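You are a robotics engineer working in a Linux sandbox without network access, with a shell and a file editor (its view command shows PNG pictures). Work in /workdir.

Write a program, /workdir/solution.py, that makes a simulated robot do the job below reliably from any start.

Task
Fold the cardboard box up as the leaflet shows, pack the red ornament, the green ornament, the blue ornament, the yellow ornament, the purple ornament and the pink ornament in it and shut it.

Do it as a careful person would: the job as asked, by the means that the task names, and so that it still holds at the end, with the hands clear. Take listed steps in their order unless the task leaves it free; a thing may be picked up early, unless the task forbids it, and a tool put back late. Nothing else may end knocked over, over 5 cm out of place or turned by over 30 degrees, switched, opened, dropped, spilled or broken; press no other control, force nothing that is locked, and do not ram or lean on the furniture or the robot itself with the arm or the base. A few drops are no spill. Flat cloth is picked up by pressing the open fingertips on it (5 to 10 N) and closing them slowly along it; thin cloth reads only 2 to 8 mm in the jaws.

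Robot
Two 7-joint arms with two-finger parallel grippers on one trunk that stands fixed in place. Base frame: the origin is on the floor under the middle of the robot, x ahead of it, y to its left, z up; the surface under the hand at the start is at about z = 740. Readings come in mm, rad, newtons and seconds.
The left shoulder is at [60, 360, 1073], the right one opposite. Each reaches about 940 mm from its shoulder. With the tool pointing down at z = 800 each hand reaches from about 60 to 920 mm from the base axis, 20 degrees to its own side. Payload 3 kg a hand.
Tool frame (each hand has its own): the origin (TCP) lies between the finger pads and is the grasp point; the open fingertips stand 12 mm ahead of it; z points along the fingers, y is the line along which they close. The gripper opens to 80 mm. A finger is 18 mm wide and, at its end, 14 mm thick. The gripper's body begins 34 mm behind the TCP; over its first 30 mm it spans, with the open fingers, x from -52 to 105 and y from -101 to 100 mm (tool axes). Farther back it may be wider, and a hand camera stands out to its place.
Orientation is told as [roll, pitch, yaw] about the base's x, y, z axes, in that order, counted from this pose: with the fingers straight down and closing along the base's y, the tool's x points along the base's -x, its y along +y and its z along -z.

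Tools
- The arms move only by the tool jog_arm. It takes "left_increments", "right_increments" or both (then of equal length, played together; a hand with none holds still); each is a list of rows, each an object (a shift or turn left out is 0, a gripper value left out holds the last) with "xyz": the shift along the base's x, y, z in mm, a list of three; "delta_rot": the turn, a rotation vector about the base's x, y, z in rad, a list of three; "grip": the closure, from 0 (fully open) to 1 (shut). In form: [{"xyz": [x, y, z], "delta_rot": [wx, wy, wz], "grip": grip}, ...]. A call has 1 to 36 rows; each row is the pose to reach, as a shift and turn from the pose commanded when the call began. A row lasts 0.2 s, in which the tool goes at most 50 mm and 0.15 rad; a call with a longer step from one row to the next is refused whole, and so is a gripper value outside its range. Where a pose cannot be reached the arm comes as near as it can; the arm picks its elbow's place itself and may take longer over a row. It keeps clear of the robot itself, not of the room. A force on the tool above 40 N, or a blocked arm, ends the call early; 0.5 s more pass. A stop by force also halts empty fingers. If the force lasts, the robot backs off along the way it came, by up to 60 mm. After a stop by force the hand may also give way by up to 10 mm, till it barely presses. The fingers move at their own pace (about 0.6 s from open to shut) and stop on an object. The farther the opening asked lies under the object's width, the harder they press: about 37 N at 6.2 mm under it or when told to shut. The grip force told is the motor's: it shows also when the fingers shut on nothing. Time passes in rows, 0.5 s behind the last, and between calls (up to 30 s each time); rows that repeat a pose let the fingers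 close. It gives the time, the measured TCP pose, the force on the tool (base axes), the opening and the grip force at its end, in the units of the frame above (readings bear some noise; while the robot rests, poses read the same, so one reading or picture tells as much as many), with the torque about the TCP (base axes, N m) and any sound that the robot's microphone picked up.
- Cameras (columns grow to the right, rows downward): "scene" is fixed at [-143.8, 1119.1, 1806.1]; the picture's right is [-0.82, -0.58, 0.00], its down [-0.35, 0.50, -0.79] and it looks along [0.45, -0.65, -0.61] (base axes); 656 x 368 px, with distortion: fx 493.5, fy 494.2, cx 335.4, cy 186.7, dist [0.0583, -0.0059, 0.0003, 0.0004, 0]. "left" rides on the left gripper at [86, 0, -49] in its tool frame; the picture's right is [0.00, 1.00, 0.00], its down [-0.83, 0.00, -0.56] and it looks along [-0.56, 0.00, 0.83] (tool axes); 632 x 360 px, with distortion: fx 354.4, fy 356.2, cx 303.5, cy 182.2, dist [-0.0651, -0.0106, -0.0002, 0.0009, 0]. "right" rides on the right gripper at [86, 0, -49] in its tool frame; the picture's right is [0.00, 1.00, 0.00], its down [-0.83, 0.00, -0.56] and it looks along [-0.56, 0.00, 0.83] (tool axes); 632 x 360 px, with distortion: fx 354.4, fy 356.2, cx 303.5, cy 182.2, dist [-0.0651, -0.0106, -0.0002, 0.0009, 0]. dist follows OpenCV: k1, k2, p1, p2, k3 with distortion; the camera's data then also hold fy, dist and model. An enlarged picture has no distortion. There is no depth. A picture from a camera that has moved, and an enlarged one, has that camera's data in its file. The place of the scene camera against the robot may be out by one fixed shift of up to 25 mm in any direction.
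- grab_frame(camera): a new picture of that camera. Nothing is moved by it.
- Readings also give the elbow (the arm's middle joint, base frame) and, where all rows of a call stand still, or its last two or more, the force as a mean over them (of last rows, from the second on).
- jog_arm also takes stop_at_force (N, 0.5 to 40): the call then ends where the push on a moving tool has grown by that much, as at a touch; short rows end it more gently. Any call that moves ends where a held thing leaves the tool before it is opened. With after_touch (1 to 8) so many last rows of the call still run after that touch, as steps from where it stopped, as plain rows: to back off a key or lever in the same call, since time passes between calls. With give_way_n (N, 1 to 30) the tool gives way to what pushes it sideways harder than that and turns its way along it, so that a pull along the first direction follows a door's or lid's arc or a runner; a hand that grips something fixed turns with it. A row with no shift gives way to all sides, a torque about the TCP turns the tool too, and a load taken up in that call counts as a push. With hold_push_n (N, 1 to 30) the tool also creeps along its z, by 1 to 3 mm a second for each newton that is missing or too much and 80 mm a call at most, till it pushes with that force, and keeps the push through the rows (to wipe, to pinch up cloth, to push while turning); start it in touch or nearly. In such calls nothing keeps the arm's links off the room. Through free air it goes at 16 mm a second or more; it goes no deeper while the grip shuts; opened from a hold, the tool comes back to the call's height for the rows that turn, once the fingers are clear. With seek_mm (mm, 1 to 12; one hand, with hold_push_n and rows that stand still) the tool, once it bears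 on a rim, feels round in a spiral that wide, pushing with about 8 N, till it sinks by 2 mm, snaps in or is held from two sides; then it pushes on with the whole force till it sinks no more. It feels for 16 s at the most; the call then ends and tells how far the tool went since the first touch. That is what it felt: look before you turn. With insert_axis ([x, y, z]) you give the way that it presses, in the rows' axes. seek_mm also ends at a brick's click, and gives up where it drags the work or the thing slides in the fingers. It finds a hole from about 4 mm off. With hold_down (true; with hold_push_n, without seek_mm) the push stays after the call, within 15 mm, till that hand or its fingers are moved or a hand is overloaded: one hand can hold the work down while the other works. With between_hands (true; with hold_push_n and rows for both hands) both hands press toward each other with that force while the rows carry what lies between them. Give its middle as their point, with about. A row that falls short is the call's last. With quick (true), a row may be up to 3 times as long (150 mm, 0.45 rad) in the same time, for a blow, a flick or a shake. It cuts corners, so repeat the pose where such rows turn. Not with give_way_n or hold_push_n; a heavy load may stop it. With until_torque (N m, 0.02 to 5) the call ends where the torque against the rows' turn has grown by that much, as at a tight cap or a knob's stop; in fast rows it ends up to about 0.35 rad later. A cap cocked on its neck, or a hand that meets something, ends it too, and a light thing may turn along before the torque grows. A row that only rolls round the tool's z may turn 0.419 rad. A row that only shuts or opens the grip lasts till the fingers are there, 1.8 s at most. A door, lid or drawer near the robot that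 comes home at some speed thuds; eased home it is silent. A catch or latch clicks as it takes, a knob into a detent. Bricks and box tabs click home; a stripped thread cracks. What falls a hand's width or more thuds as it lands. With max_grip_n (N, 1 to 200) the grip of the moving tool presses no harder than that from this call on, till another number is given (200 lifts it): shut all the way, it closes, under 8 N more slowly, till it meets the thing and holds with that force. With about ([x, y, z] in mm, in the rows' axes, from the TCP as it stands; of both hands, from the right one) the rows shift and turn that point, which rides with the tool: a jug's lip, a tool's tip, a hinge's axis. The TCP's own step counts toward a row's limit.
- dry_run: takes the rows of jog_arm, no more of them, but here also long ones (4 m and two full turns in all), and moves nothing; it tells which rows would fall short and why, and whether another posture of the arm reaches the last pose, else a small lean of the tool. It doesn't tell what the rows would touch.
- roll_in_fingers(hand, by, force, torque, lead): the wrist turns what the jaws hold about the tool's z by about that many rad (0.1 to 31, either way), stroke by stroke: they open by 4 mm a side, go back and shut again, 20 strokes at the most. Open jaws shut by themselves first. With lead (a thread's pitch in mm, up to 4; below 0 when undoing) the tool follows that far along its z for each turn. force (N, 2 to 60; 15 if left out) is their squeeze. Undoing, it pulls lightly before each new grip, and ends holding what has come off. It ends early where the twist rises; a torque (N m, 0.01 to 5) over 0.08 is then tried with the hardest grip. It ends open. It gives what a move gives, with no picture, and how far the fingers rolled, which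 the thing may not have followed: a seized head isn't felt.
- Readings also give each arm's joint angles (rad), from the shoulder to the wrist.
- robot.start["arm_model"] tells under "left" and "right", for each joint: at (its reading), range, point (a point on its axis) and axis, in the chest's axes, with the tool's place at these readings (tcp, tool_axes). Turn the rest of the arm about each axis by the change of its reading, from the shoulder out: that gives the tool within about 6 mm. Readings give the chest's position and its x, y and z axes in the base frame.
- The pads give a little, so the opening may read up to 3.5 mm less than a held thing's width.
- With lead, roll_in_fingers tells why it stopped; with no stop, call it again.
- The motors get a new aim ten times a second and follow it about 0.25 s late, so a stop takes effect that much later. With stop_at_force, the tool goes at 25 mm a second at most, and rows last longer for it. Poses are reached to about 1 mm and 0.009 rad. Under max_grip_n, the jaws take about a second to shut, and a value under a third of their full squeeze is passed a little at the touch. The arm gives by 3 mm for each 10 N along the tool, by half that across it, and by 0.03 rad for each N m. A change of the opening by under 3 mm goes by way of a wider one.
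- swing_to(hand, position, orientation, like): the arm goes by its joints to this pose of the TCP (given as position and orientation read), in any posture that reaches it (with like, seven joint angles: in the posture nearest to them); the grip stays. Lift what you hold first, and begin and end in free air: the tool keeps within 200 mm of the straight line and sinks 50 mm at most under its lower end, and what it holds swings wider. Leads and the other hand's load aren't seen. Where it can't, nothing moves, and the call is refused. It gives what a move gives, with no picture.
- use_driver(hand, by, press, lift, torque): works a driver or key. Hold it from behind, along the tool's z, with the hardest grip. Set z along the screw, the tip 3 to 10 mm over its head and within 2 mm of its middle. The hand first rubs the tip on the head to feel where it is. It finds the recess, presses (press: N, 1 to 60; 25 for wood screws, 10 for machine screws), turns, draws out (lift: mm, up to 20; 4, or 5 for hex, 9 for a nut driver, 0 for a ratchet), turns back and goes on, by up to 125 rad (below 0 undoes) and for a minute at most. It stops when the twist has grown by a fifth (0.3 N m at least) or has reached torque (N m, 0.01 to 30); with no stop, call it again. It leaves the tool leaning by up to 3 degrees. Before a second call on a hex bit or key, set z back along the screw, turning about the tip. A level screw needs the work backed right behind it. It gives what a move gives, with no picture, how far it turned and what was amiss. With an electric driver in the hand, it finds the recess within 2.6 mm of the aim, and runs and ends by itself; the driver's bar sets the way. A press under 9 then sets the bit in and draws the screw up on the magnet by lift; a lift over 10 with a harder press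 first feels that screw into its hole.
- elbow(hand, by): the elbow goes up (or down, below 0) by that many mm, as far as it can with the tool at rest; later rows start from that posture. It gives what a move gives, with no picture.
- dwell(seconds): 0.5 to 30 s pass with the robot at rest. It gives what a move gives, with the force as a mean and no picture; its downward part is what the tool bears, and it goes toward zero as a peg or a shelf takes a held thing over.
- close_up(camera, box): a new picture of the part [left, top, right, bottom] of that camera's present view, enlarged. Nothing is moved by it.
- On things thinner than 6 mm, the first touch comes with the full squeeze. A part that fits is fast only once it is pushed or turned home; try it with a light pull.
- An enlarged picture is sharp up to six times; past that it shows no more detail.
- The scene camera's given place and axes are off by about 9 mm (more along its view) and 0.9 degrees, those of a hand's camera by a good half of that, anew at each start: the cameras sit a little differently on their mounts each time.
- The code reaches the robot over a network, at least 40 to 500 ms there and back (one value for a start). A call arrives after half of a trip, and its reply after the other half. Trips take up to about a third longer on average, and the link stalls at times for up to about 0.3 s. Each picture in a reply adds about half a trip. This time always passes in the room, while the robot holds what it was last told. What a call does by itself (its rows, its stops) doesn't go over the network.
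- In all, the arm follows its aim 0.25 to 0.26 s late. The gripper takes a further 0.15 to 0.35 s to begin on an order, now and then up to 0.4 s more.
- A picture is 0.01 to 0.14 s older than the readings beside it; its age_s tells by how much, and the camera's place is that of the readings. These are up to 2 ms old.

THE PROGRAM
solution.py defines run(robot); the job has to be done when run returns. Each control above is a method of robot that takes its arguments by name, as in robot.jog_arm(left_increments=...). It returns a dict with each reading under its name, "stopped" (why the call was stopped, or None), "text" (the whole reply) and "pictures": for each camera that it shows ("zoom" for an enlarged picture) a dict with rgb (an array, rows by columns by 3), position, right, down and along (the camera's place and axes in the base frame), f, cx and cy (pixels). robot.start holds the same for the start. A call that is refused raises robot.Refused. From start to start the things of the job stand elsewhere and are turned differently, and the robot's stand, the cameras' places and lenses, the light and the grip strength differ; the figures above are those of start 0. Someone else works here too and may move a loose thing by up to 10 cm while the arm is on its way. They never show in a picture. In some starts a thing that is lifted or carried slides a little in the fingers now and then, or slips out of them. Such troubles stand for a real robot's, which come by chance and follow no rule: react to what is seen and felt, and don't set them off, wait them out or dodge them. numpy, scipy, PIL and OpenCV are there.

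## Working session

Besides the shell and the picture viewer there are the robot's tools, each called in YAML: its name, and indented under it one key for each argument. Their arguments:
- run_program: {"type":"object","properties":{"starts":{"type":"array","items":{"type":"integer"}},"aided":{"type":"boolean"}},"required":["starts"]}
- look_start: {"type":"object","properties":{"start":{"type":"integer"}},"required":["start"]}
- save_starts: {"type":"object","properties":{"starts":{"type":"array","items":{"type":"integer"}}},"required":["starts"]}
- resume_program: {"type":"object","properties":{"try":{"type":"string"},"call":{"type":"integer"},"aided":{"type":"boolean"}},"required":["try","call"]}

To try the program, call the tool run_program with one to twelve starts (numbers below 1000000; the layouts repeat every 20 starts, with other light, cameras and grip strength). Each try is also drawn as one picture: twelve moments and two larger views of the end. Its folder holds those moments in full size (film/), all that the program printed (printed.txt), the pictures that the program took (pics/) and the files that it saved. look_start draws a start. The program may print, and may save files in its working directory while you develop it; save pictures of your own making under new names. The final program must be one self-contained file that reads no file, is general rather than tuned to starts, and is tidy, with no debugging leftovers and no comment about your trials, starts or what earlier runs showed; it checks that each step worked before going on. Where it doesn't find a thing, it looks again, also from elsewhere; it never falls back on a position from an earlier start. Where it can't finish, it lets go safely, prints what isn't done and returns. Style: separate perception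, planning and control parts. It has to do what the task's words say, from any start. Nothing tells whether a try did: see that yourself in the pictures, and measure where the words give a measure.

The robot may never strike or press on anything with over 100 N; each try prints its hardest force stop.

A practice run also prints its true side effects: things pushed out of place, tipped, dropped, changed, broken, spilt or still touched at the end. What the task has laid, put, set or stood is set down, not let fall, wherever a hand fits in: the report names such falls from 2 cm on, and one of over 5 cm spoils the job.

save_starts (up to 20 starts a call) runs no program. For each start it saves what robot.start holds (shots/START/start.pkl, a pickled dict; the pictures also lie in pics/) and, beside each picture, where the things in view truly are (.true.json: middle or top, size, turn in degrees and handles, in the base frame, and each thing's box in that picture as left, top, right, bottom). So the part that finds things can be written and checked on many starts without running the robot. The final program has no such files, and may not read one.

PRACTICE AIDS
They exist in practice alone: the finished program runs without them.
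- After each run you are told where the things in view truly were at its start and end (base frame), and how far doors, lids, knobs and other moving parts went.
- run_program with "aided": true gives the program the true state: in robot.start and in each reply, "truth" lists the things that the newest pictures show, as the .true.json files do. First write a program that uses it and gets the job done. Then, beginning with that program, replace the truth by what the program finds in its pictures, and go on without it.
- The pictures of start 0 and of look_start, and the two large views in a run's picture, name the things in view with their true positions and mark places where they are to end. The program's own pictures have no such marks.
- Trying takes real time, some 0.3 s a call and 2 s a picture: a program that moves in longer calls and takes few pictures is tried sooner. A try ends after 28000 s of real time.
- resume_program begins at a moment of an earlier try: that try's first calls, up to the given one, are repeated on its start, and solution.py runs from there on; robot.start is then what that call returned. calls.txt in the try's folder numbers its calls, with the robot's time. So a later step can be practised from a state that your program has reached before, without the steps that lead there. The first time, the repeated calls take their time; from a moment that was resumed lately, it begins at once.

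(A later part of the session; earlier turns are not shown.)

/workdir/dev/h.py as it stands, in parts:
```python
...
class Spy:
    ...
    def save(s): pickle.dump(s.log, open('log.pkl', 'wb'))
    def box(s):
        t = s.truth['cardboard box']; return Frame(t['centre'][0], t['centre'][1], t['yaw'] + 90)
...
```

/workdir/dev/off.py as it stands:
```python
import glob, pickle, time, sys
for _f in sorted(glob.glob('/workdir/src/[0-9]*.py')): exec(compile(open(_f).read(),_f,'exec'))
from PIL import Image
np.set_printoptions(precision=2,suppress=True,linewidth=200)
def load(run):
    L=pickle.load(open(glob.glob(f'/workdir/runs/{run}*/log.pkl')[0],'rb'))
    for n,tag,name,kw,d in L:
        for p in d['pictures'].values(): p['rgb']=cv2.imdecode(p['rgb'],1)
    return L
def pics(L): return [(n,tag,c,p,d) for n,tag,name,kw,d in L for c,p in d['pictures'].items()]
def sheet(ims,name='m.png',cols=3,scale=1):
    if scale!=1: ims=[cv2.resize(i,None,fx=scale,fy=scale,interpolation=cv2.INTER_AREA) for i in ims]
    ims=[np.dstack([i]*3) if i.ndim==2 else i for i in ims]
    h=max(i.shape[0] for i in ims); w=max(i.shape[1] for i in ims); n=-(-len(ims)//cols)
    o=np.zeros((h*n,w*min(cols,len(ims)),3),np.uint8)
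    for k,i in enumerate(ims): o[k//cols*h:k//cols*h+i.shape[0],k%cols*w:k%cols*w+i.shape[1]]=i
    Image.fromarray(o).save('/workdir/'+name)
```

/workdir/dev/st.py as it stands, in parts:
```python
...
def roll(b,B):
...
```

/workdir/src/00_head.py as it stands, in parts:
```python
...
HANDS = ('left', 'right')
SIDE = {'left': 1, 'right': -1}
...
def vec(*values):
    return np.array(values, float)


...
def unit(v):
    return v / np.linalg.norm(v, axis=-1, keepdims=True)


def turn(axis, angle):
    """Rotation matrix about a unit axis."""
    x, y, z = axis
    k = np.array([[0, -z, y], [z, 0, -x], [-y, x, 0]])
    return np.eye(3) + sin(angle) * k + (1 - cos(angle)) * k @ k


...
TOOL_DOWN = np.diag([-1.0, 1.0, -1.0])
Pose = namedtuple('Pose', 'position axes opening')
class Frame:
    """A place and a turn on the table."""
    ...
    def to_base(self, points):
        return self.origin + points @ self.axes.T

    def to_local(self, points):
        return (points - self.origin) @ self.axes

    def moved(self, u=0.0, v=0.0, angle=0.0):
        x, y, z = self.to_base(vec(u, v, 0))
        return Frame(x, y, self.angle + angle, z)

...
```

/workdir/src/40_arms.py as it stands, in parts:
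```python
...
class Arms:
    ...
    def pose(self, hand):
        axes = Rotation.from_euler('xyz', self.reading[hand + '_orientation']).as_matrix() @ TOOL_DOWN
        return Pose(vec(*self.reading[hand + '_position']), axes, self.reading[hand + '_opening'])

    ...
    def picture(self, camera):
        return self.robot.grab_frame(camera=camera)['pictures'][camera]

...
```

View /workdir/m.png

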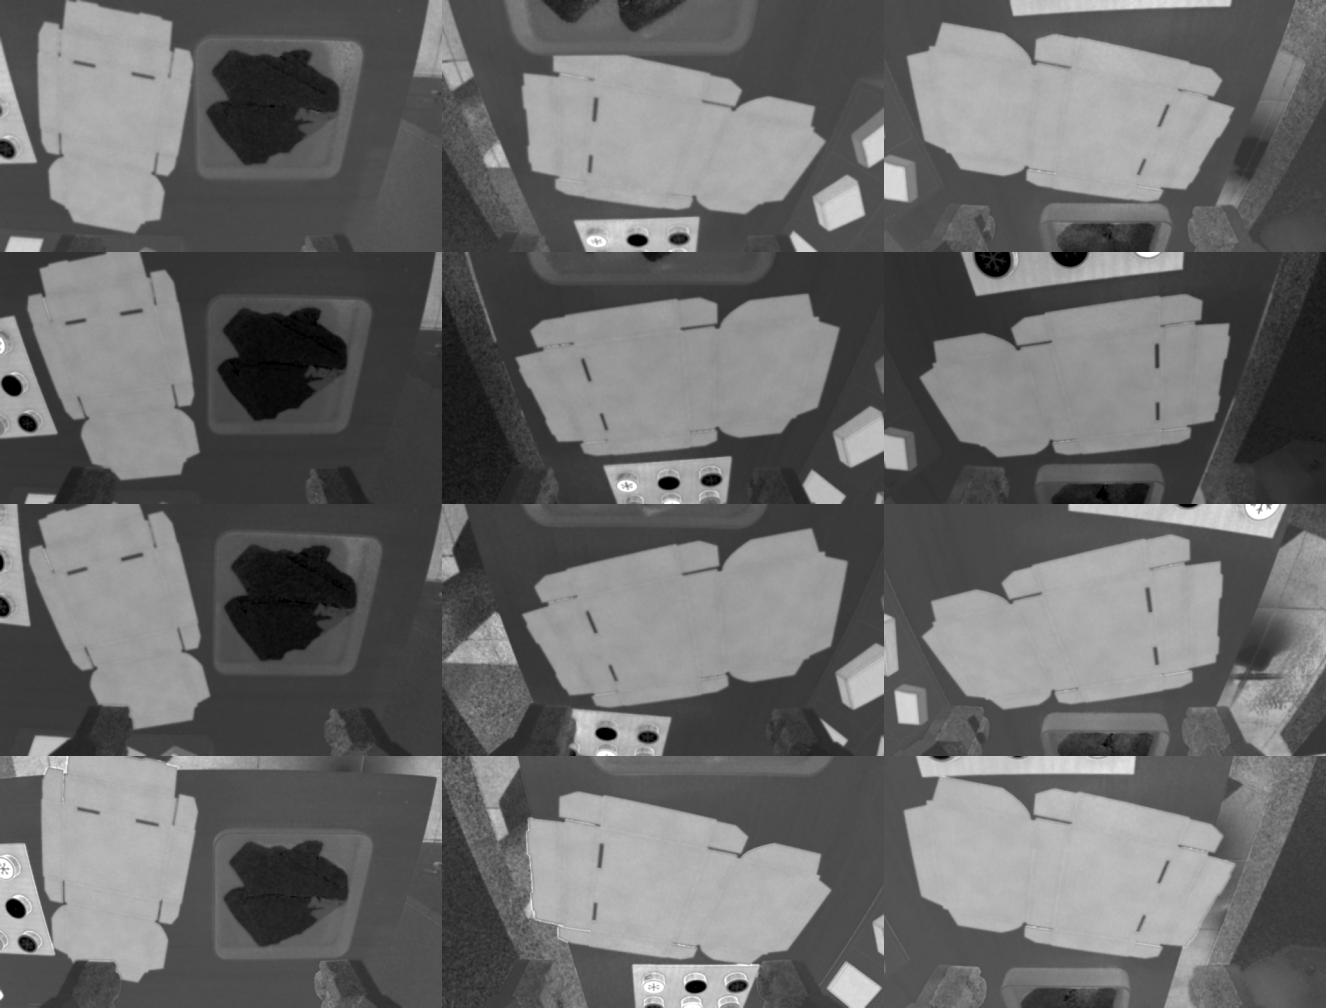

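```bash
cd /workdir && cat > src/10_model.py <<'E'


# ======================================================================================
# The box as the leaflet shows it: card panels joined by creases
# ======================================================================================

PLY = 1.4                                       # half the card's thickness
HALF_LENGTH, HALF_WIDTH = 69.0, 86.5            # the base, from its middle to its creases
SIDE_HEIGHT, WALL_HEIGHT, WALL_TOP = 38.5, 39.0, 6.0
EAR_HINGE, LID_LENGTH, LID_HALF_WIDTH = 66.0, 128.0, 82.0
ORNAMENT_RADIUS, ORNAMENT_HEIGHT = 21.0, 16.0

# In the flat blank a panel hangs on its parent at a crease that lies so far out in that direction.
Panel = namedtuple('Panel', 'parent outward crease outline')


def cut_blank():
    def across(*half):
        return vec(*half, *[(u, -v) for u, v in reversed(half)])

    panels = {
        'base': Panel(None, U, 0, across((-69, 86.5), (69, 86.5))),
        'front wall': Panel('base', -U, 69, across((-108, 86.5), (-69, 86.5))),
        'wall top': Panel('front wall', -U, 108, across((-114, 83), (-108, 83))),
        'inner wall': Panel('wall top', -U, 114, across((-151, 80), (-114, 83))),
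        'back wall': Panel('base', U, 69, across((69, 86), (108, 86))),
        'lid': Panel('back wall', U, 108, across((108, 82), (236, 82))),
        'flap': Panel('lid', U, 236, across((236, 77), (267, 65)))}
    ear = vec((66, 89.5), (66, 123), (93, 123), (113, 113), (113, 89.5))
    tab = vec((-151, 30), (-154, 32), (-154, 63), (-151, 65))
    wing = vec((114, 82), (117, 91), (124, 99), (134, 106), (147, 113), (217, 113), (228, 82))
    for hand, side in SIDE.items():
        flip = (1, side)
        panels[hand + ' side'] = Panel('base', side * V, 86.5, vec((-66, 86.5), (-66, 125), (66, 125), (66, 86.5)) * flip)
        panels[hand + ' front ear'] = Panel(hand + ' side', -U, 66, ear * (-1, side))
        panels[hand + ' back ear'] = Panel(hand + ' side', U, 66, ear * flip)
        panels[hand + ' tab'] = Panel('inner wall', -U, 151, tab * flip)
        panels[hand + ' wing'] = Panel('lid', side * V, 82, wing * flip)
    return panels


PANELS = cut_blank()
NAMES = list(PANELS)


class Box:
    """Where the box stands and how far each panel is folded up."""

    def __init__(self, frame, folds=None):
        self.frame, self.folds = frame, {**dict.fromkeys(NAMES, 0.0), **(folds or {})}

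    def folded(self, folds):
        return Box(self.frame, {**self.folds, **folds})

    def placed(self, frame):
        return Box(frame, self.folds)

    def placements(self):
        """Rotations and shifts that take each panel from the flat blank to the base frame."""
        done = {None: (self.frame.axes, self.frame.to_base(PLY * W))}
        for name, panel in PANELS.items():
            axes, shift = done[panel.parent]
            fold = turn((panel.outward[1], -panel.outward[0], 0), self.folds[name])
            hinge = panel.crease * panel.outward
            done[name] = axes @ fold, shift + axes @ (hinge - fold @ hinge)
        return np.array([done[name][0] for name in NAMES]), np.array([done[name][1] for name in NAMES])

    def locate(self, panels, points):
        """Points of the flat blank, each on the panel with that index, in the base frame."""
        axes, shifts = self.placements()
        return np.einsum('nij,nj->ni', axes[panels], points) + shifts[panels]


def outline_normals(outline):
    """The outward normal of each edge of a convex outline."""
    step = np.roll(outline, -1, 0) - outline
    normals = unit(step[:, ::-1] * (1, -1))
    return normals * np.sign(np.sum(normals * (outline - outline.mean(0)), 1))[:, None]


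def prism(outline, low, high):
    """A convex solid as planes (normal, offset), always nine of them."""
    normals = outline_normals(outline)
    planes = [(*n, 0, n @ p) for n, p in zip(normals, outline)] + [(0, 0, -1, -low)]
    return vec(*planes, *[(0, 0, 1, high)] * (9 - len(planes)))


def moved_solids(solids, axes, shifts):
    normals = solids[..., :3] @ np.swapaxes(axes, -1, -2)
    return np.dstack([normals, solids[..., 3] + np.sum(normals * shifts[..., None, :], -1)])


def sample_edges(spacing=4.0):
    """Points along all panel outlines: the panel's index, the point, the way along and the way out."""
    rows = []
    for index, panel in enumerate(PANELS.values()):
        for start, end, out in zip(panel.outline, np.roll(panel.outline, -1, 0), outline_normals(panel.outline)):
            count = int(np.linalg.norm(end - start) / spacing)
            rows += [(index, *(start + (end - start) * (k + 0.5) / count), 0, *unit(end - start), 0, *out, 0)
                     for k in range(count)]
    rows = np.array(rows)
    return rows[:, 0].astype(int), rows[:, 1:4], rows[:, 4:7], rows[:, 7:]


def block(x0, x1, y0, y1, z0, z1):
    return prism(vec((x0, y0), (x0, y1), (x1, y1), (x1, y0)), z0, z1)


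PANEL_SOLIDS = np.array([prism(panel.outline, -PLY, PLY) for panel in PANELS.values()])
EDGE_PANEL, EDGE_POINT, EDGE_ALONG, EDGE_OUT = sample_edges()

# The hand in its tool frame.
CAMERA_PLACE, CAMERA_SLANT = (86.0, 0.0, -49.0), 34.2
HAND_BODY = [block(-36, 36, -106, 106, -120, -30), block(-58, 112, -32, 32, -95, -28), block(-62, 62, -62, 62, -330, -100)]


def hand_solids(pose, with_body):
    """What hides the view: the two fingers and, seen from elsewhere, the gripper and the wrist."""
    gap = pose.opening / 2
    parts = [block(-13, 13, *sorted((side * (gap - 3), side * (gap + thick))), -40, tip)
             for side in (1, -1) for thick, tip in ((18, 16), (32, -4))]
    return moved_solids(np.array(parts + HAND_BODY * with_body), pose.axes, pose.position)
E
cat > src/20_perception.py <<'E'


# ======================================================================================
# Perception
# ======================================================================================

CARD_TINT = 0.4                                 # how much redder than the table the card is, as log(red / blue)


def sample(image, pixels, outside=0.0):
    """Values of an image between its pixels."""
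    flat = pixels.reshape(-1, 2).astype(np.float32)
    padded = np.resize(flat, (math.ceil(max(len(flat), 1) / 1000), 1000, 2))
    values = cv2.remap(image, padded, None, cv2.INTER_LINEAR, borderValue=[outside] * 3)
    return values.reshape(-1, *image.shape[2:])[:len(flat)].reshape(*pixels.shape[:-1], *image.shape[2:])


def first_hit(eye, rays, solids):
    """For each ray the index of the nearest convex solid that it meets (-1 for none) and how far that is."""
    planes = solids.astype(np.float32)
    slope = planes[..., :3] @ rays.T.astype(np.float32)
    slope[np.abs(slope) < 1e-9] = 1e-9
    reach = (planes[..., 3] - planes[..., :3] @ eye.astype(np.float32))[..., None] / slope
    enter = np.where(slope < 0, reach, 0).max(1).clip(0)
    leave = np.where(slope > 0, reach, np.inf).min(1)
    depth = np.where(enter < leave, enter, np.inf)
    nearest = depth.min(0)
    return np.where(np.isfinite(nearest), depth.argmin(0), -1), nearest


class Camera:
    """What is learnt about a hand camera: how it sits on its mount and how it shows the table's white."""

    def __init__(self):
        self.mount, self.white = np.zeros(6), None


class View:
    """A picture without distortion, with its camera and with the hands that hide parts of it."""

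    def __init__(self, picture, camera, hands):
        self.camera, self.hands = camera, hands
        self.place = vec(*picture['position'])
        self.axes = np.stack([unit(vec(*picture[name])) for name in ('right', 'down', 'along')], 1)
        self.focal, self.centre = vec(picture['f'], picture.get('fy', picture['f'])), vec(picture['cx'], picture['cy'])
        matrix = vec((self.focal[0], 0, self.centre[0]), (0, self.focal[1], self.centre[1]), (0, 0, 1))
        rgb = cv2.undistort(np.ascontiguousarray(picture['rgb']), matrix, vec(*picture.get('dist', [0] * 5)))
        self.size = vec(*rgb.shape[1::-1])
        self.rgb = cv2.GaussianBlur(rgb.astype(np.float32), (0, 0), 0.7)
        logs = np.log(self.rgb + 6)
        if camera.white is None:
            bright = logs[logs[..., 2] > np.percentile(logs[..., 2], 80)]
            camera.white = np.median(bright - bright.mean(1, keepdims=True), 0)
        self.logs = logs - camera.white
        self.light, self.tint = self.logs.mean(2), self.logs[..., 0] - self.logs[..., 2]
        green = self.logs[..., 1] - (self.logs[..., 0] + self.logs[..., 2]) / 2
        self.card = (np.clip(self.tint / CARD_TINT * 2 - 0.5, 0, 1) * np.clip((0.2 - np.abs(green)) / 0.08, 0, 1))

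    def eye(self):
        mount = self.camera.mount
        return self.place + self.axes @ mount[:3], self.axes @ Rotation.from_rotvec(np.radians(mount[3:])).as_matrix()

    def project(self, points):
        place, axes = self.eye()
        local = (points - place) @ axes
        return local[..., :2] / np.maximum(local[..., 2:], 1) * self.focal + self.centre

    def rays(self, pixels):
        flat = (pixels - self.centre) / self.focal
        return unit(np.concatenate([flat, np.ones_like(flat[..., :1])], -1)) @ self.eye()[1].T

    def at_height(self, pixels, z):
        place, rays = self.eye()[0], self.rays(pixels)
        return place + rays * (z - place[2]) / np.minimum(rays[..., 2:], -1e-3)

    def contains(self, pixels, margin=3):
        return np.all((pixels > margin) & (pixels < self.size - 1 - margin), -1)

    def meets(self, pixels, box=None):
        """What each pixel shows and how far off: a panel's index, a higher one for a hand, or -1."""
        solids = self.hands if box is None else np.concatenate([moved_solids(PANEL_SOLIDS, *box.placements()), self.hands])
        return first_hit(self.eye()[0], self.rays(pixels), solids)


Edges = namedtuple('Edges', 'panels points pixels normals')


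def outer_edges(view, box):
    """The points of the box's outline against the background, with their normals in the picture."""
    axes, shifts = box.placements()
    axes, shifts = axes[EDGE_PANEL], shifts[EDGE_PANEL]
    middle, along, out = (np.einsum('nij,nj->ni', axes, x) for x in (EDGE_POINT, EDGE_ALONG, EDGE_OUT))
    middle += shifts
    pixels = view.project(middle)
    normals = unit(view.project(middle + along) - pixels + 1e-9)[:, ::-1] * (1, -1)
    normals *= np.sign(np.sum(normals * (view.project(middle + out) - pixels), 1))[:, None]
    face = np.sign(np.sum(normals * (view.project(middle + axes[..., 2]) - pixels), 1))[:, None]
    pixels = view.project(middle + PLY * face * axes[..., 2])
    keep = np.arange(len(pixels))
    for offset in (1.0, 4.0):
        keep = keep[view.meets(pixels[keep] + offset * normals[keep], box)[0] < 0]
    return Edges(EDGE_PANEL[keep], (EDGE_POINT + PLY * face * W)[keep], pixels[keep], normals[keep])


def match_edges(view, edges, reach):
    """How far along its normal each outline point finds card ending against the table; nan where it doesn't."""
    steps = np.arange(-reach - 3, reach + 3.01, 0.5)
    pixels = edges.pixels[:, None] + steps[:, None] * edges.normals[:, None]
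    card, blue = sample(view.card, pixels, np.nan), sample(view.rgb[..., 2], pixels, np.nan)
    rise = np.nan_to_num((blue[:, 2:] - blue[:, :-2])[:, 4:-4] / (blue[:, 10:] + 10))
    ends = np.nan_to_num(card[:, :-10] - card[:, 10:])
    steps = steps[5:-5]
    score = np.where(ends > 0.35, rise, 0) * np.exp(-0.5 * (steps / (reach + 1)) ** 2)
    best, rows = score[:, 1:-1].argmax(1) + 1, np.arange(len(score))
    before, peak, after = (rise[rows, best + k] for k in (-1, 0, 1))
    offset = steps[best] + 0.25 * np.clip((before - after) / np.minimum(before - 2 * peak + after, -1e-6), -2, 2)
    return np.where(score[rows, best] > 0.04, offset, np.nan)


def fit_box(views, box, folds=(), place=True, cameras=(), reaches=(12, 7, 4, 3)):
    """Fits the box's outline to the views by its place, the named folds and the cameras' mounts.

    Returns the box and the share of its outline that was found where it should be.
    """
    def build(values):
        for k, camera in enumerate(cameras):
            camera.mount = values[3 + len(folds) + 6 * k:][:6]
        return Box(Frame(*values[:3]), {**box.folds, **dict(zip(folds, values[3:]))})

    def places(values, matches):
        state = build(values)
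        return np.concatenate([np.sum(view.project(state.locate(e.panels, e.points)) * e.normals, 1)
                               for view, e in matches])

    start = vec(*box.frame.origin[:2], box.frame.angle, *[box.folds[name] for name in folds], *[0] * 6 * len(cameras))
    spread = vec(*(30, 30, 10) * np.full(3, 1 if place else 1e-5), *[12] * len(folds), *[3, 3, 3, .3, .3, .3] * len(cameras))
    values, found = start.copy(), 0.0
    values[3 + len(folds):] = np.ravel([camera.mount for camera in cameras])
    for reach in reaches:
        state = build(values)
        matches = [(view, outer_edges(view, state)) for view in views]
        matches = [(view, Edges(*[x[view.contains(e.pixels)] for x in e])) for view, e in matches]
        offsets = np.concatenate([match_edges(view, e, reach) for view, e in matches])
        good = np.isfinite(offsets)
        if good.sum() < 12:
            return box, 0.0
        now = places(values, matches)
        slopes = np.stack([(places(values + 0.01 * step, matches) - now) / 0.01 for step in np.eye(len(values))], 1)[good]
        change = np.zeros(len(values))
        for scale in np.geomspace(reach / 2, max(reach / 8, 0.5), 5):
            weighted = slopes.T / (1 + ((offsets[good] - slopes @ change) / scale) ** 2) / (3 * scale ** 2)
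            change = np.linalg.solve(weighted @ slopes + np.diag(spread ** -2),
                                     weighted @ offsets[good] + (start - values) / spread ** 2)
        values = values + change
        found = np.sum(np.abs(offsets[good] - slopes @ change) < 1.5) / len(offsets)
    return build(values), found


def search_box(views, box, span, turns):
    """The place, within the span and the turns of the given one, where the box's outline fits best."""
    shifts = np.stack(np.meshgrid(*[np.arange(-span, span + 1, 14.0)] * 2, [0]), -1).reshape(-1, 1, 3)
    angles = np.arange(-turns, turns + 1, 4.0)
    scores = np.zeros((len(angles), len(shifts)))
    for view in views:
        card = cv2.GaussianBlur(view.card, (0, 0), 3)
        edges = outer_edges(view, box)
        edges = Edges(*[x[::max(len(x) // 100, 1)] for x in edges])
        for k, angle in enumerate(angles):
            pixels = view.project(box.placed(box.frame.moved(angle=angle)).locate(edges.panels, edges.points) + shifts)
            step = sample(card, pixels - 9 * edges.normals, np.nan) - sample(card, pixels + 9 * edges.normals, np.nan)
            scores[k] += np.nansum(step, 1)
    k, shift = np.unravel_index(scores.argmax(), scores.shape)
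    return box.placed(Frame(*(box.frame.origin + shifts[shift, 0])[:2], box.frame.angle + angles[k]))
E
python3 - <<'E'
s=open('/workdir/dev/off.py').read()
s+='''
def rpose(d,h):
    return Pose(vec(*d[h+'_position']),Rotation.from_euler('xyz',d[h+'_orientation']).as_matrix()@TOOL_DOWN,d[h+'_opening'])
def views_of(L,cams):
    out=[]; last=L[0][4]
    for n,tag,name,kw,d in L:
        if 'left_position' in d: last=d
        for c,p in d['pictures'].items():
            if n and c in HANDS:
                v=View(p,cams[c],np.concatenate([hand_solids(rpose(last,h),h!=c) for h in HANDS])); v.n,v.tag,v.hand,v.truth,v.reading=n,tag,c,{t['name']:t for t in d.get('truth') or []},last; out.append(v)
    return out
def truth_box(L):
    t=[t for l in L for t in l[4].get('truth') or [] if t['name']=='cardboard box'][-1]; return Frame(*t['centre'][:2],t['yaw']+90)
def overlay(v,box,z=2,reach=3):
    im=cv2.resize(np.clip(v.rgb*1.2,0,255).astype(np.uint8),None,fx=z,fy=z,interpolation=cv2.INTER_CUBIC); e=outer_edges(v,box); o=match_edges(v,e,reach)
    for p,k in zip(e.pixels,o):
        if v.contains(p): cv2.circle(im,tuple(((p+.5)*z*16-8).astype(int)),20,(0,255,0) if abs(k)<1.5 else (255,0,0),-1,cv2.LINE_AA,4)
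    return im
'''
open('/workdir/dev/off.py','w').write(s)
E
cat > /tmp/a.py <<'E'
exec(open('/workdir/dev/off.py').read())
ims=[]; RES=[]
for s in range(10):
    L=load(f'061_start{s}'); cams={h:Camera() for h in HANDS}; vs=views_of(L,cams); T=truth_box(L)
    t=time.time(); b=search_box(vs[:1],Box(Frame(500,140,0)),240,44); t1=time.time(); b,f=fit_box(vs[:1],b); t2=time.time()
    b2,f2=fit_box(vs[:5],b,cameras=list(cams.values())); t3=time.time()
    err=lambda b: np.r_[(b.frame.origin-T.origin)[:2],b.frame.angle-T.angle]
    print(s,err(b),'%.2f'%f,err(b2),'%.2f'%f2,cams['left'].mount,cams['right'].mount,'%.2f %.2f %.2f'%(t1-t,t2-t1,t3-t2))
    print('     ',*[np.r_[(x.origin-b2.frame.origin)[:2],x.angle-b2.frame.angle] for x in [fit_box([v],b2,reaches=(4,3))[0].frame for v in vs[3:]]])
    for v in vs[1:]:
        e=outer_edges(v,b2); o=match_edges(v,e,3); d=np.linalg.norm(b2.locate(e.panels,e.points)-v.place,axis=1)/355
        RES+=[(p,*q[:2],x*k,x) for p,q,x,k,ok in zip(e.panels,e.points,o,d,v.contains(e.pixels)) if ok and np.isfinite(x)]
    if s==6: ims=[overlay(v,b2) for v in vs[1:5]]
sheet(ims,cols=2,scale=.75); np.save('/tmp/res.npy',np.array(RES))
E
python3 /tmp/a.py
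```

```text
0 [-2.81  0.24 -0.65] 0.90 [-1.13  0.14 -0.42] 0.97 [-1.8  -0.84 -2.54 -0.28  0.16 -0.28] [ 1.61 -3.93  1.   -0.5  -0.34  0.06] 0.18 0.02 0.13
      [ 0.06  0.   -0.01] [-0.04  0.02  0.03] [ 0.41 -0.11  0.01] [0.44 0.08 0.05]
1 [ 8.01 -8.24 -0.14] 0.48 [-1.47  0.15 -0.22] 0.94 [ 2.57 -8.17  1.2   0.27  0.41  0.3 ] [ 4.87  0.73  2.24 -0.31 -0.6   0.15] 0.17 0.02 0.14
      [ 0.08  0.06 -0.01] [-0.06  0.01  0.04] [ 0.04  0.29 -0.03] [-0.06 -0.11  0.04]
2 [ 0.81 -4.38 -0.68] 0.96 [ 0.66  1.18 -0.19] 0.94 [-0.76  1.06 -5.9   0.16  0.67 -0.09] [ 0.18 -1.44 -7.78  0.24 -0.28  0.39] 0.15 0.02 0.13
      [-0.07  0.17 -0.12] [-0.16 -0.12  0.07] [ 0.13  0.21 -0.02] [-0.01 -0.06  0.1 ]
3 [ 6.2   2.34 -0.65] 0.96 [-0.72 -0.12 -0.51] 0.94 [-1.96 -1.31 -8.35  0.35 -0.08 -0.27] [-0.15  1.3  10.69 -0.12 -0.36  0.6 ] 0.15 0.02 0.13
      [-0.12  0.14 -0.08] [-0.31 -0.06  0.08] [ 0.43  0.27 -0.07] [-0.2  -0.16  0.05]
4 [ 4.76 -0.69  0.09] 0.95 [-0.63  0.42  0.03] 0.96 [-0.75 -0.34 -0.81  0.34  0.17  0.05] [-2.17 -1.36  3.21  0.25 -0.18  0.36] 0.14 0.02 0.13
      [-0.05  0.11 -0.1 ] [-0.1  -0.07  0.06] [ 0.24 -0.18  0.02] [0.11 0.23 0.07]
5 [-1.54  4.21 -0.74] 0.98 [-0.56  0.37  0.28] 0.96 [-9.35  3.68 -0.45  0.28  0.4  -0.97] [ 6.96  2.31  3.43 -0.42 -0.3  -0.21] 0.14 0.02 0.13
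      [-0.   -0.01 -0.02] [ 0.03 -0.01  0.04] [-0.2  -0.04  0.03] [0.   0.07 0.06]
6 [-4.47  0.79  0.53] 0.97 [-1.65 -0.59  0.25] 0.86 [-2.01  3.58  1.73  0.1  -0.07  0.35] [ 6.72  2.75  7.66  0.05 -0.38  0.26] 0.14 0.02 0.13
      [-0.24  0.12 -0.05] [-0.12 -0.12  0.11] [ 0.17  0.47 -0.09] [-0.23 -0.29  0.14]
7 [-1.73 -6.8   0.47] 0.94 [-1.24 -0.    0.38] 0.95 [ 2.41 -1.77 -3.45 -0.28  0.39  0.29] [ 6.72 -0.57 -6.29  0.18 -0.12  0.14] 0.15 0.02 0.13
      [ 0.02  0.03 -0.03] [-0.01  0.01  0.04] [-0.06 -0.58  0.04] [0.19 0.19 0.06]
8 [ 3.12  1.68 -0.63] 0.78 [-0.68 -0.39 -0.45] 0.92 [-4.21  1.93  6.15  0.29  0.16  0.13] [ 6.25  0.92 -3.21 -0.13 -0.18  0.39] 0.14 0.02 0.13
      [-0.05  0.08 -0.08] [-0.12 -0.04  0.07] [ 0.14  0.05 -0.06] [-0.34  0.26  0.06]
9 [-7.3  -0.24 -0.12] 0.97 [-1.86  0.43 -0.1 ] 0.96 [-1.91  3.77  3.84 -0.05  0.23  0.06] [ 5.02  3.98 -5.11  0.16  0.06 -0.31] 0.15 0.02 0.13
      [ 0.02  0.02 -0.02] [ 0.02 -0.01  0.03] [0.2  0.02 0.05] [ 0.34  0.06 -0.  ]
```

View /workdir/m.png

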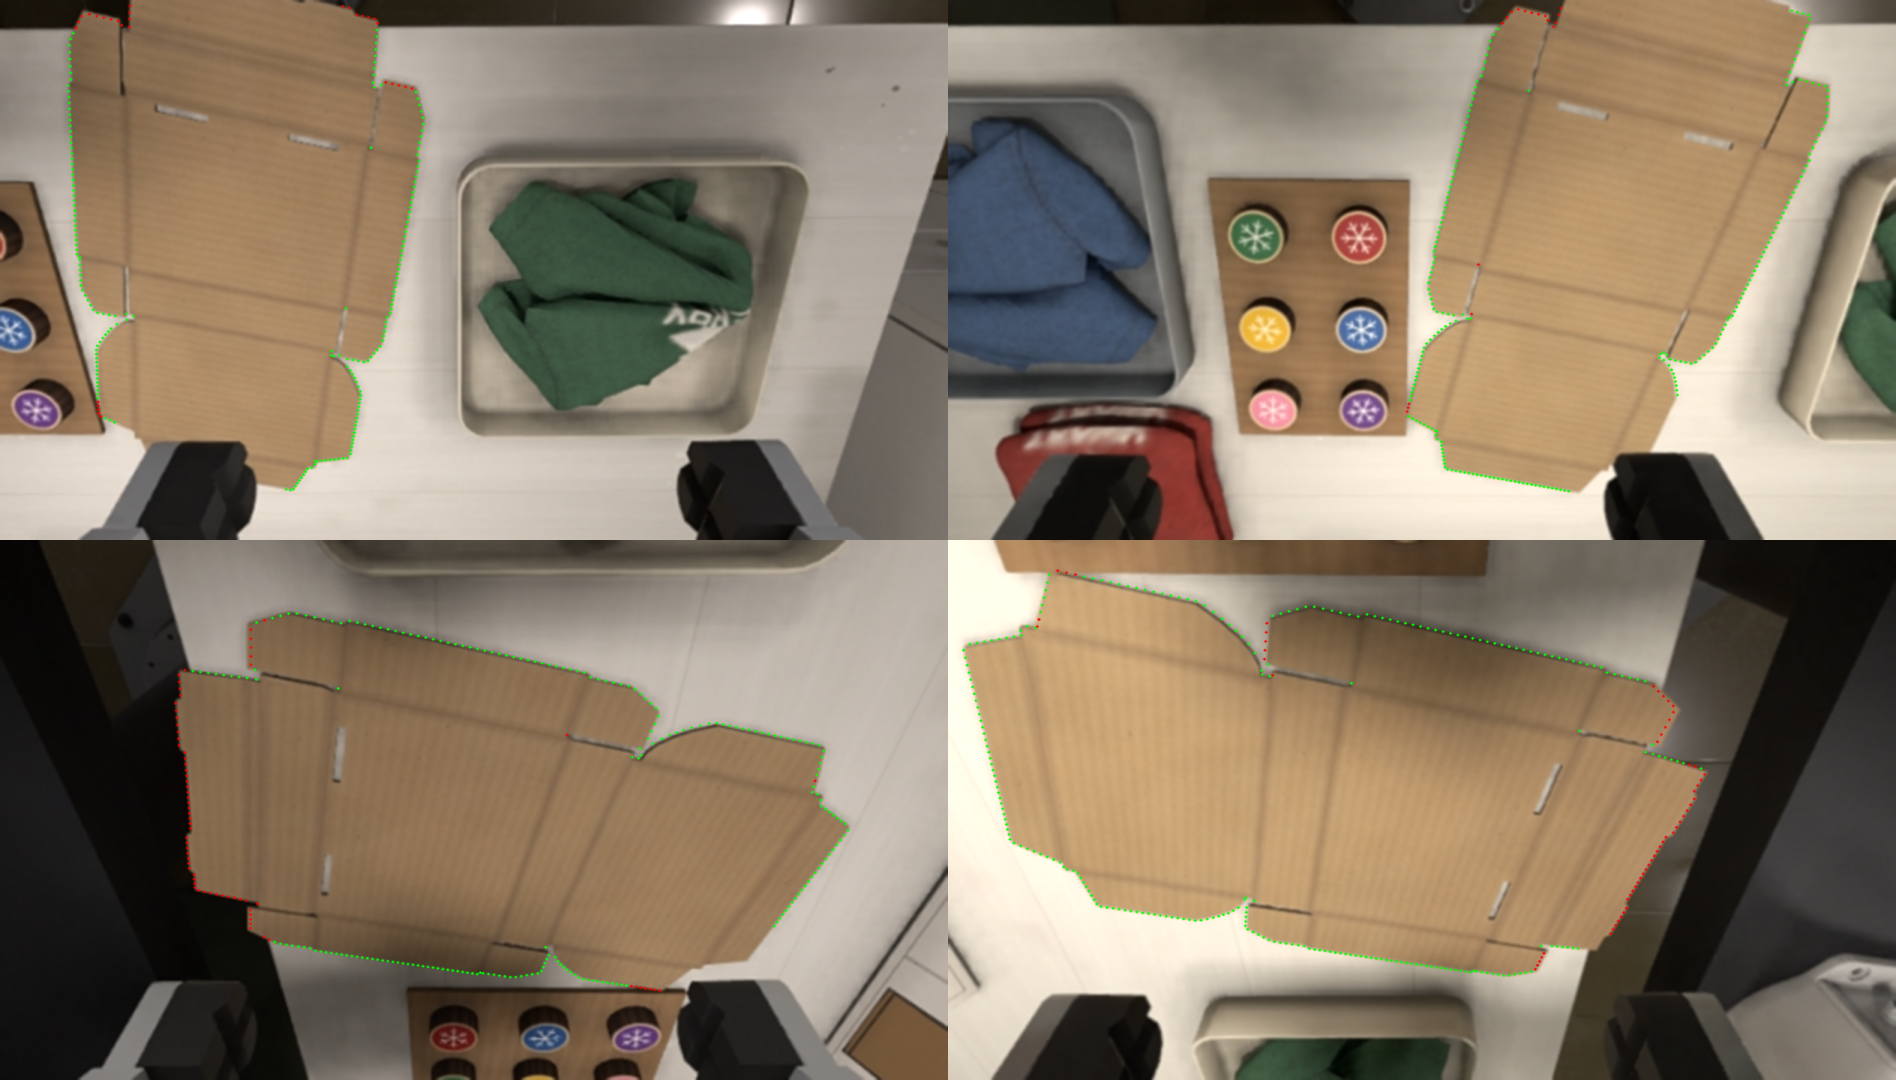

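```bash
cd /workdir && cat > /tmp/b.py <<'E'
exec(open('/workdir/dev/off.py').read())
R=np.load('/tmp/res.npy')
for i,(n,p) in enumerate(PANELS.items()):
    r=R[R[:,0]==i]; o=p.outline
    if n.startswith('right'): pass
    for a,b in zip(o,np.roll(o,-1,0)):
        d=unit(b-a); q=r[:,1:3]-a; m=(np.abs(q@d[::-1]*1 if 0 else q[:,0]*d[1]-q[:,1]*d[0])<.1)
        if m.sum()>25:
            t=q[m]@d/np.linalg.norm(b-a); x=r[m,3]
            print('%-16s'%n,a,b,m.sum(),'%.2f'%np.median(x),'| %.2f %.2f'%(np.median(x[t<.5]) if (t<.5).any() else 9,np.median(x[t>=.5]) if (t>=.5).any() else 9),'sd %.2f'%(1.48*np.median(np.abs(x-np.median(x)))))
E
python3 /tmp/b.py
```

```text
front wall       [-108.   -86.5] [-108.    86.5] 67 0.22 | 0.22 0.17 sd 0.68
wall top         [-114.   83.] [-108.   83.] 42 0.49 | 9.00 0.49 sd 0.35
wall top         [-108.  -83.] [-114.  -83.] 40 0.34 | 9.00 0.34 sd 0.20
inner wall       [-151.   80.] [-114.   83.] 459 0.49 | 0.57 0.46 sd 0.33
inner wall       [-114.  -83.] [-151.  -80.] 466 0.33 | 0.26 0.36 sd 0.31
inner wall       [-151.  -80.] [-151.   80.] 889 -0.09 | -0.11 -0.08 sd 0.32
back wall        [108.  86.] [108. -86.] 85 1.62 | 1.59 1.71 sd 0.57
lid              [108.  82.] [236.  82.] 173 0.63 | 0.52 0.75 sd 0.48
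lid              [236.  82.] [236. -82.] 104 0.56 | 0.73 0.49 sd 0.53
lid              [236. -82.] [108. -82.] 173 0.54 | 0.56 0.50 sd 0.42
flap             [236.  77.] [267.  65.] 358 0.35 | 0.25 0.46 sd 0.29
flap             [267.  65.] [267. -65.] 1549 -0.07 | -0.02 -0.11 sd 0.34
flap             [267. -65.] [236. -77.] 359 0.16 | 0.20 0.12 sd 0.32
left side        [-66.   86.5] [-66. 125.] 30 -0.01 | 0.16 -0.06 sd 0.55
left side        [-66. 125.] [ 66. 125.] 1932 0.06 | 0.03 0.08 sd 0.26
left side        [ 66. 125.] [66.  86.5] 44 1.31 | 1.07 1.55 sd 0.70
left front ear   [-66. 123.] [-93. 123.] 333 0.11 | 0.08 0.19 sd 0.31
left front ear   [-93. 123.] [-113.  113.] 267 1.10 | 1.00 1.15 sd 0.41
left front ear   [-113.  113.] [-113.    89.5] 295 2.28 | 2.28 2.28 sd 0.56
left front ear   [-113.    89.5] [-66.   89.5] 40 0.02 | 0.02 9.00 sd 0.35
left back ear    [ 66. 123.] [ 93. 123.] 336 0.19 | 0.18 0.19 sd 0.27
left back ear    [ 93. 123.] [113. 113.] 280 -0.05 | -0.04 -0.05 sd 0.30
left back ear    [113. 113.] [113.   89.5] 268 -0.60 | -0.59 -0.61 sd 0.54
left back ear    [113.   89.5] [66.  89.5] 38 0.07 | 0.07 9.00 sd 0.32
left tab         [-154.   32.] [-154.   63.] 251 -0.09 | -0.08 -0.09 sd 0.31
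left wing        [114.  82.] [117.  91.] 57 -0.38 | -0.36 -0.48 sd 0.52
left wing        [117.  91.] [124.  99.] 107 -0.52 | -0.41 -0.61 sd 0.32
left wing        [124.  99.] [134. 106.] 176 -0.77 | -0.69 -0.80 sd 0.35
left wing        [134. 106.] [147. 113.] 170 -0.84 | -0.74 -0.91 sd 0.33
left wing        [147. 113.] [217. 113.] 857 -0.26 | -0.31 -0.21 sd 0.32
left wing        [217. 113.] [228.  82.] 368 1.11 | 0.82 1.39 sd 0.49
right side       [-66.  -86.5] [ -66. -125.] 36 0.10 | 0.12 0.09 sd 0.35
right side       [ -66. -125.] [  66. -125.] 1911 0.00 | -0.00 0.00 sd 0.28
right side       [  66. -125.] [ 66.  -86.5] 38 1.33 | 1.39 1.20 sd 0.73
right front ear  [ -66. -123.] [ -93. -123.] 325 0.07 | 0.05 0.07 sd 0.28
right front ear  [ -93. -123.] [-113. -113.] 239 0.88 | 0.88 0.89 sd 0.49
right front ear  [-113. -113.] [-113.   -89.5] 266 2.31 | 2.26 2.34 sd 0.60
right front ear  [-113.   -89.5] [-66.  -89.5] 36 0.35 | 0.35 9.00 sd 0.24
right back ear   [  66. -123.] [  93. -123.] 342 0.04 | 0.03 0.06 sd 0.27
right back ear   [  93. -123.] [ 113. -113.] 285 -0.22 | -0.22 -0.23 sd 0.29
right back ear   [ 113. -113.] [113.  -89.5] 267 -0.78 | -0.81 -0.76 sd 0.52
right back ear   [113.  -89.5] [ 66.  -89.5] 36 0.03 | 0.03 9.00 sd 0.34
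right tab        [-154.  -32.] [-154.  -63.] 262 -0.15 | -0.11 -0.16 sd 0.30
right wing       [114. -82.] [117. -91.] 56 -0.25 | -0.18 -1.23 sd 0.53
right wing       [117. -91.] [124. -99.] 107 -0.51 | -0.40 -0.61 sd 0.39
right wing       [124. -99.] [ 134. -106.] 175 -0.75 | -0.66 -0.75 sd 0.34
right wing       [ 134. -106.] [ 147. -113.] 170 -0.86 | -0.78 -0.96 sd 0.37
right wing       [ 147. -113.] [ 217. -113.] 844 -0.40 | -0.41 -0.39 sd 0.36
right wing       [ 217. -113.] [228. -82.] 366 0.90 | 0.56 1.16 sd 0.52
```

```bash
cd /workdir && cat > /tmp/c.py <<'E'
exec(open('/workdir/dev/off.py').read())
D={}
for s in range(10):
    L=load(f'061_start{s}'); cams={h:Camera() for h in HANDS}; vs=views_of(L,cams); T=truth_box(L)
    b,f=fit_box(vs[:1],Box(T)); b2,f2=fit_box(vs[:5],b,cameras=list(cams.values()))
    TT={t['name']:t for l in L for t in l[4].get('truth') or []}
    for n,t in TT.items():
        if n.startswith('cardboard'):
            for k in ('centre','pivot','top'):
                if k in t:
                    q=b2.frame.to_local(vec(*t[k])); q[1]*=-1 if 'right' in n else 1
                    D.setdefault((n[14:].replace('left ','').replace('right ',''),k),[]).append(q)
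for k,v in sorted(D.items()): print(k,len(v),np.mean(v,0),np.std(v,0)[:2]/np.sqrt(len(v)))
E
python3 /tmp/c.py
```

```text
('', 'centre') 10 [ 0.84 -0.13  1.  ] [0.23 0.17]
('back ear', 'centre') 20 [ 88.66 105.83   1.  ] [0.16 0.17]
('back ear', 'pivot') 20 [ 66.53 106.69   1.  ] [0.17 0.14]
('back wall', 'centre') 10 [89.65  0.04  1.  ] [0.25 0.21]
('back wall', 'pivot') 10 [69.79  0.1   1.  ] [0.2  0.21]
('front ear', 'centre') 20 [-89.19 105.88   1.  ] [0.17 0.11]
('front ear', 'pivot') 20 [-64.84 106.79   1.  ] [0.19 0.11]
('front wall', 'centre') 6 [-88.3   -0.12   1.  ] [0.36 0.11]
('front wall', 'pivot') 6 [-68.47   0.14   1.  ] [0.37 0.23]
('inner wall', 'centre') 6 [-133.42    0.12    1.  ] [0.38 0.19]
('inner wall', 'pivot') 6 [-114.26    0.02    1.  ] [0.26 0.22]
('inside', 'top') 10 [ 2.48 -0.12  3.  ] [0.22 0.19]
('lid', 'centre') 10 [172.98  -0.04   1.1 ] [0.23 0.3 ]
('lid', 'pivot') 10 [108.87   0.01   1.  ] [0.24 0.23]
('lid flap', 'centre') 4 [251.89   0.59   1.  ] [0.53 0.42]
('lid flap', 'pivot') 4 [236.35   0.3    1.  ] [0.34 0.31]
('lid wing', 'centre') 17 [175.46  96.35   1.12] [0.18 0.2 ]
('lid wing', 'pivot') 17 [173.23  81.99   1.12] [0.21 0.23]
('side', 'centre') 20 [  0.75 106.21   1.  ] [0.18 0.13]
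('side', 'pivot') 20 [ 0.72 86.46  1.  ] [0.16 0.1 ]
('wall top', 'centre') 6 [-110.87    0.06    1.  ] [0.34 0.21]
('wall top', 'pivot') 6 [-107.46   -0.11    1.  ] [0.33 0.17]
```

```bash
cd /workdir && python3 - <<'E'
s=open('src/10_model.py').read()
a=s.index("    panels = {\n        'base'"); b=s.index("    return panels")
s=s[:a]+'''    def ear(length):
        return vec((65.7, 89.4), (65.7, 123.1), (45.7 + length, 123.1), (65.7 + length, 113), (65.7 + length, 89.4))

    panels = {
        'base': Panel(None, U, 0, across((-69.1, 86.5), (69.1, 86.5))),
        'front wall': Panel('base', -U, 69.1, across((-109, 86.8), (-69.1, 86.8))),
        'wall top': Panel('front wall', -U, 108.2, across((-115, 83.4), (-108.2, 83.4))),
        'inner wall': Panel('wall top', -U, 115, across((-151.7, 80.4), (-115, 83.4))),
        'back wall': Panel('base', U, 69.1, across((69.1, 86), (109, 86))),
        'lid': Panel('back wall', U, 108.2, across((108.2, 82.5), (235.8, 82.5))),
        'flap': Panel('lid', U, 235.6, across((235.6, 77.1), (266.2, 65.2)))}
    side_wall = vec((-66.6, 86.5), (-66.6, 125), (66.6, 125), (66.6, 86.5))
    tab = vec((-151.7, 30), (-154.7, 32), (-154.7, 63), (-151.7, 65))
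    wing = vec((113.5, 82), (116.6, 91), (123.6, 98.7), (133.8, 105.6), (147.3, 112.7), (216.7, 112.7), (228.9, 82))
    for hand, side in SIDE.items():
        panels[hand + ' side'] = Panel('base', side * V, 86.5, side_wall * (1, side))
        panels[hand + ' front ear'] = Panel(hand + ' side', -U, 65.7, ear(50.3) * (-1, side))
        panels[hand + ' back ear'] = Panel(hand + ' side', U, 65.7, ear(45.9) * (1, side))
        panels[hand + ' tab'] = Panel('inner wall', -U, 151.7, tab * (1, side))
        panels[hand + ' wing'] = Panel('lid', side * V, 82, wing * (1, side))
'''+s[b:]
open('src/10_model.py','w').write(s)
E
python3 /tmp/a.py | cut -c1-130 | grep -v '^  '; python3 /tmp/b.py | awk '{print}' | grep -v right | cut -c1-90
```

```text
0 [-1.45  0.16 -0.7 ] 0.85 [-0.12  0.13 -0.51] 1.00 [-0.87 -0.8  -2.75 -0.28  0.05 -0.18] [ 1.05 -3.53  0.67 -0.43 -0.31  0.11] 0.
1 [ 8.97 -8.15 -0.17] 0.52 [-0.64 -0.01 -0.21] 0.98 [ 2.79 -8.18  1.16  0.26  0.38  0.3 ] [ 4.63  0.86  2.03 -0.28 -0.57  0.14] 0.
2 [ 1.22 -4.18 -0.74] 0.94 [ 1.26  1.38 -0.26] 0.98 [-0.3   1.11 -5.96  0.17  0.6  -0.02] [ 0.23 -1.   -8.02  0.31 -0.29  0.42] 0.
3 [ 7.06  2.56 -0.75] 0.97 [ 0.28 -0.3  -0.61] 0.97 [-0.97 -1.07 -8.61  0.37 -0.19 -0.17] [-0.84  1.7  10.17 -0.03 -0.32  0.66] 0.
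4 [ 5.29 -0.55  0.08] 1.00 [ 0.2   0.58 -0.08] 1.00 [ 0.47 -0.38 -1.02  0.35  0.02  0.15] [-2.42 -0.78  2.96  0.34 -0.18  0.43] 0.
5 [-0.64  4.39 -0.73] 1.00 [0.33 0.62 0.3 ] 1.00 [-8.78  3.6  -0.78  0.29  0.34 -0.98] [ 6.41  2.53  3.27 -0.4  -0.24 -0.24] 0.14 
6 [-3.67  0.56  0.56] 0.99 [-0.69 -1.14  0.22] 0.88 [-2.7   4.15  1.35  0.15 -0.03  0.38] [ 6.03  2.17  7.39  0.01 -0.35  0.3 ] 0.
7 [-0.15 -6.47  0.51] 0.85 [-0.41  0.15  0.19] 1.00 [ 3.57 -1.78 -3.62 -0.29  0.24  0.46] [ 6.75 -0.26 -6.54  0.23 -0.16  0.27] 0.
8 [ 3.56  1.45 -0.61] 0.80 [ 0.51 -0.4  -0.52] 0.95 [-3.05  1.93  5.81  0.29  0.04  0.19] [ 5.83  1.5  -3.77 -0.05 -0.15  0.42] 0.
9 [-6.56 -0.09 -0.11] 1.00 [-0.98  0.56 -0.22] 1.00 [-0.93  3.84  3.66 -0.05  0.1   0.17] [ 4.76  4.35 -5.35  0.23  0.06 -0.25] 0.
front wall       [-109.   -86.8] [-109.    86.8] 58 0.21 | 0.10 0.35 sd 0.41
wall top         [-115.    83.4] [-108.2   83.4] 36 0.19 | 9.00 0.19 sd 0.34
wall top         [-108.2  -83.4] [-115.   -83.4] 32 0.05 | 0.05 9.00 sd 0.18
inner wall       [-151.7   80.4] [-115.    83.4] 463 0.15 | 0.25 0.10 sd 0.29
inner wall       [-115.   -83.4] [-151.7  -80.4] 474 0.04 | 0.00 0.08 sd 0.30
inner wall       [-151.7  -80.4] [-151.7   80.4] 863 0.03 | 0.01 0.05 sd 0.33
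back wall        [109.  86.] [109. -86.] 54 -0.20 | -0.12 -0.28 sd 0.47
lid              [108.2  82.5] [235.8  82.5] 99 -0.01 | -0.17 0.08 sd 0.45
lid              [235.8  82.5] [235.8 -82.5] 137 0.18 | 0.21 0.10 sd 0.51
lid              [235.8 -82.5] [108.2 -82.5] 93 -0.12 | -0.07 -0.39 sd 0.40
flap             [235.6  77.1] [266.2  65.2] 351 0.16 | 0.08 0.23 sd 0.29
flap             [266.2  65.2] [266.2 -65.2] 1551 -0.00 | 0.03 -0.03 sd 0.28
flap             [266.2 -65.2] [235.6 -77.1] 354 -0.04 | -0.00 -0.05 sd 0.32
left side        [-66.6 125. ] [ 66.6 125. ] 1933 0.14 | 0.12 0.15 sd 0.27
left side        [ 66.6 125. ] [66.6 86.5] 40 -0.03 | -0.30 0.22 sd 0.58
left front ear   [-65.7 123.1] [-96.  123.1] 374 0.13 | 0.11 0.16 sd 0.29
left front ear   [-96.  123.1] [-116.  113.] 266 0.10 | 0.08 0.12 sd 0.28
left front ear   [-116.  113.] [-116.    89.4] 293 -0.09 | -0.08 -0.11 sd 0.39
left front ear   [-116.    89.4] [-65.7  89.4] 72 -0.16 | -0.16 9.00 sd 0.28
left back ear    [ 65.7 123.1] [ 91.6 123.1] 331 0.12 | 0.09 0.14 sd 0.27
left back ear    [ 91.6 123.1] [111.6 113. ] 282 0.21 | 0.19 0.25 sd 0.25
left back ear    [111.6 113. ] [111.6  89.4] 282 0.01 | 0.01 0.02 sd 0.31
left back ear    [111.6  89.4] [65.7 89.4] 30 -0.17 | -0.17 9.00 sd 0.25
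left tab         [-154.7   32. ] [-154.7   63. ] 248 0.04 | 0.04 0.04 sd 0.25
left wing        [113.5  82. ] [116.6  91. ] 68 0.06 | -0.04 0.16 sd 0.29
left wing        [116.6  91. ] [123.6  98.7] 120 -0.15 | -0.09 -0.22 sd 0.27
left wing        [123.6  98.7] [133.8 105.6] 176 -0.20 | -0.19 -0.24 sd 0.28
left wing        [133.8 105.6] [147.3 112.7] 170 -0.18 | -0.13 -0.22 sd 0.27
left wing        [147.3 112.7] [216.7 112.7] 849 0.05 | 0.02 0.09 sd 0.25
left wing        [216.7 112.7] [228.9  82. ] 364 0.18 | 0.19 0.17 sd 0.29
```

```bash
cd /workdir && cat > /tmp/c.py <<'E'
exec(open('/workdir/dev/off.py').read())
src=open('/workdir/src/20_perception.py').read()
Ls=[load(f'061_start{s}') for s in range(10)]
for pri,sel in (('3, 3, 3, .3, .3, .3',[0,1,2,3,4]),('5, 5, 5, .4, .4, .4',[0,1,2,3,4]),('5, 5, 5, .4, .4, .4',[1,2,3,4]),('5, 5, 5, .4, .4, .4',range(7)),('5, 5, 5, .2, .2, .2',range(7)),('20,20,20,2,2,2',range(7))):
    exec(src.replace('3, 3, 3, .3, .3, .3',pri)); E=[]
    for L in Ls:
        cams={h:Camera() for h in HANDS}; vs=views_of(L,cams); T=truth_box(L)
        b,f=fit_box(vs[:1],Box(T)); b2,f2=fit_box([vs[k] for k in sel],b,cameras=list(cams.values()),reaches=(14,10,7,4,3,3))
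        TT={t['name']:t for l in L for t in l[4].get('truth') or []}
        e=[]
        for n,t in TT.items():
            m=n[14:].replace('lid wing','wing').replace('lid flap','flap')
            if 'pivot' in t and m in('left side','right side','back wall','lid','front wall','wall top'):
                e.append(b2.frame.to_base(PANELS[m].outward*PANELS[m].crease)[:2]-t['pivot'][:2])
        e.append(b2.frame.origin[:2]-T.origin[:2]); E.append(np.mean(e,0))
    E=np.array(E); print(pri,list(sel),E.mean(0),E.std(0),np.abs(E).max(0))
print(E.T)
E
python3 /tmp/c.py
```

```text
3, 3, 3, .3, .3, .3 [0, 1, 2, 3, 4] [0.09 0.02] [0.6  0.58] [1.28 1.08]
5, 5, 5, .4, .4, .4 [0, 1, 2, 3, 4] [0.08 0.01] [0.6  0.59] [1.26 1.08]
5, 5, 5, .4, .4, .4 [1, 2, 3, 4] [-0.01  0.11] [0.61 0.56] [1.19 1.15]
5, 5, 5, .4, .4, .4 [0, 1, 2, 3, 4, 5, 6] [0.09 0.06] [0.61 0.55] [1.37 1.12]
5, 5, 5, .2, .2, .2 [0, 1, 2, 3, 4, 5, 6] [0.09 0.07] [0.62 0.53] [1.39 1.13]
20,20,20,2,2,2 [0, 1, 2, 3, 4, 5, 6] [0.09 0.05] [0.61 0.55] [1.36 1.11]
[[-0.01 -0.81  1.36  0.72  0.39  0.3  -0.29 -0.3   0.13 -0.61]
 [-0.02 -0.47  1.11 -0.37  0.12  0.6  -0.63  0.09 -0.52  0.63]]
```

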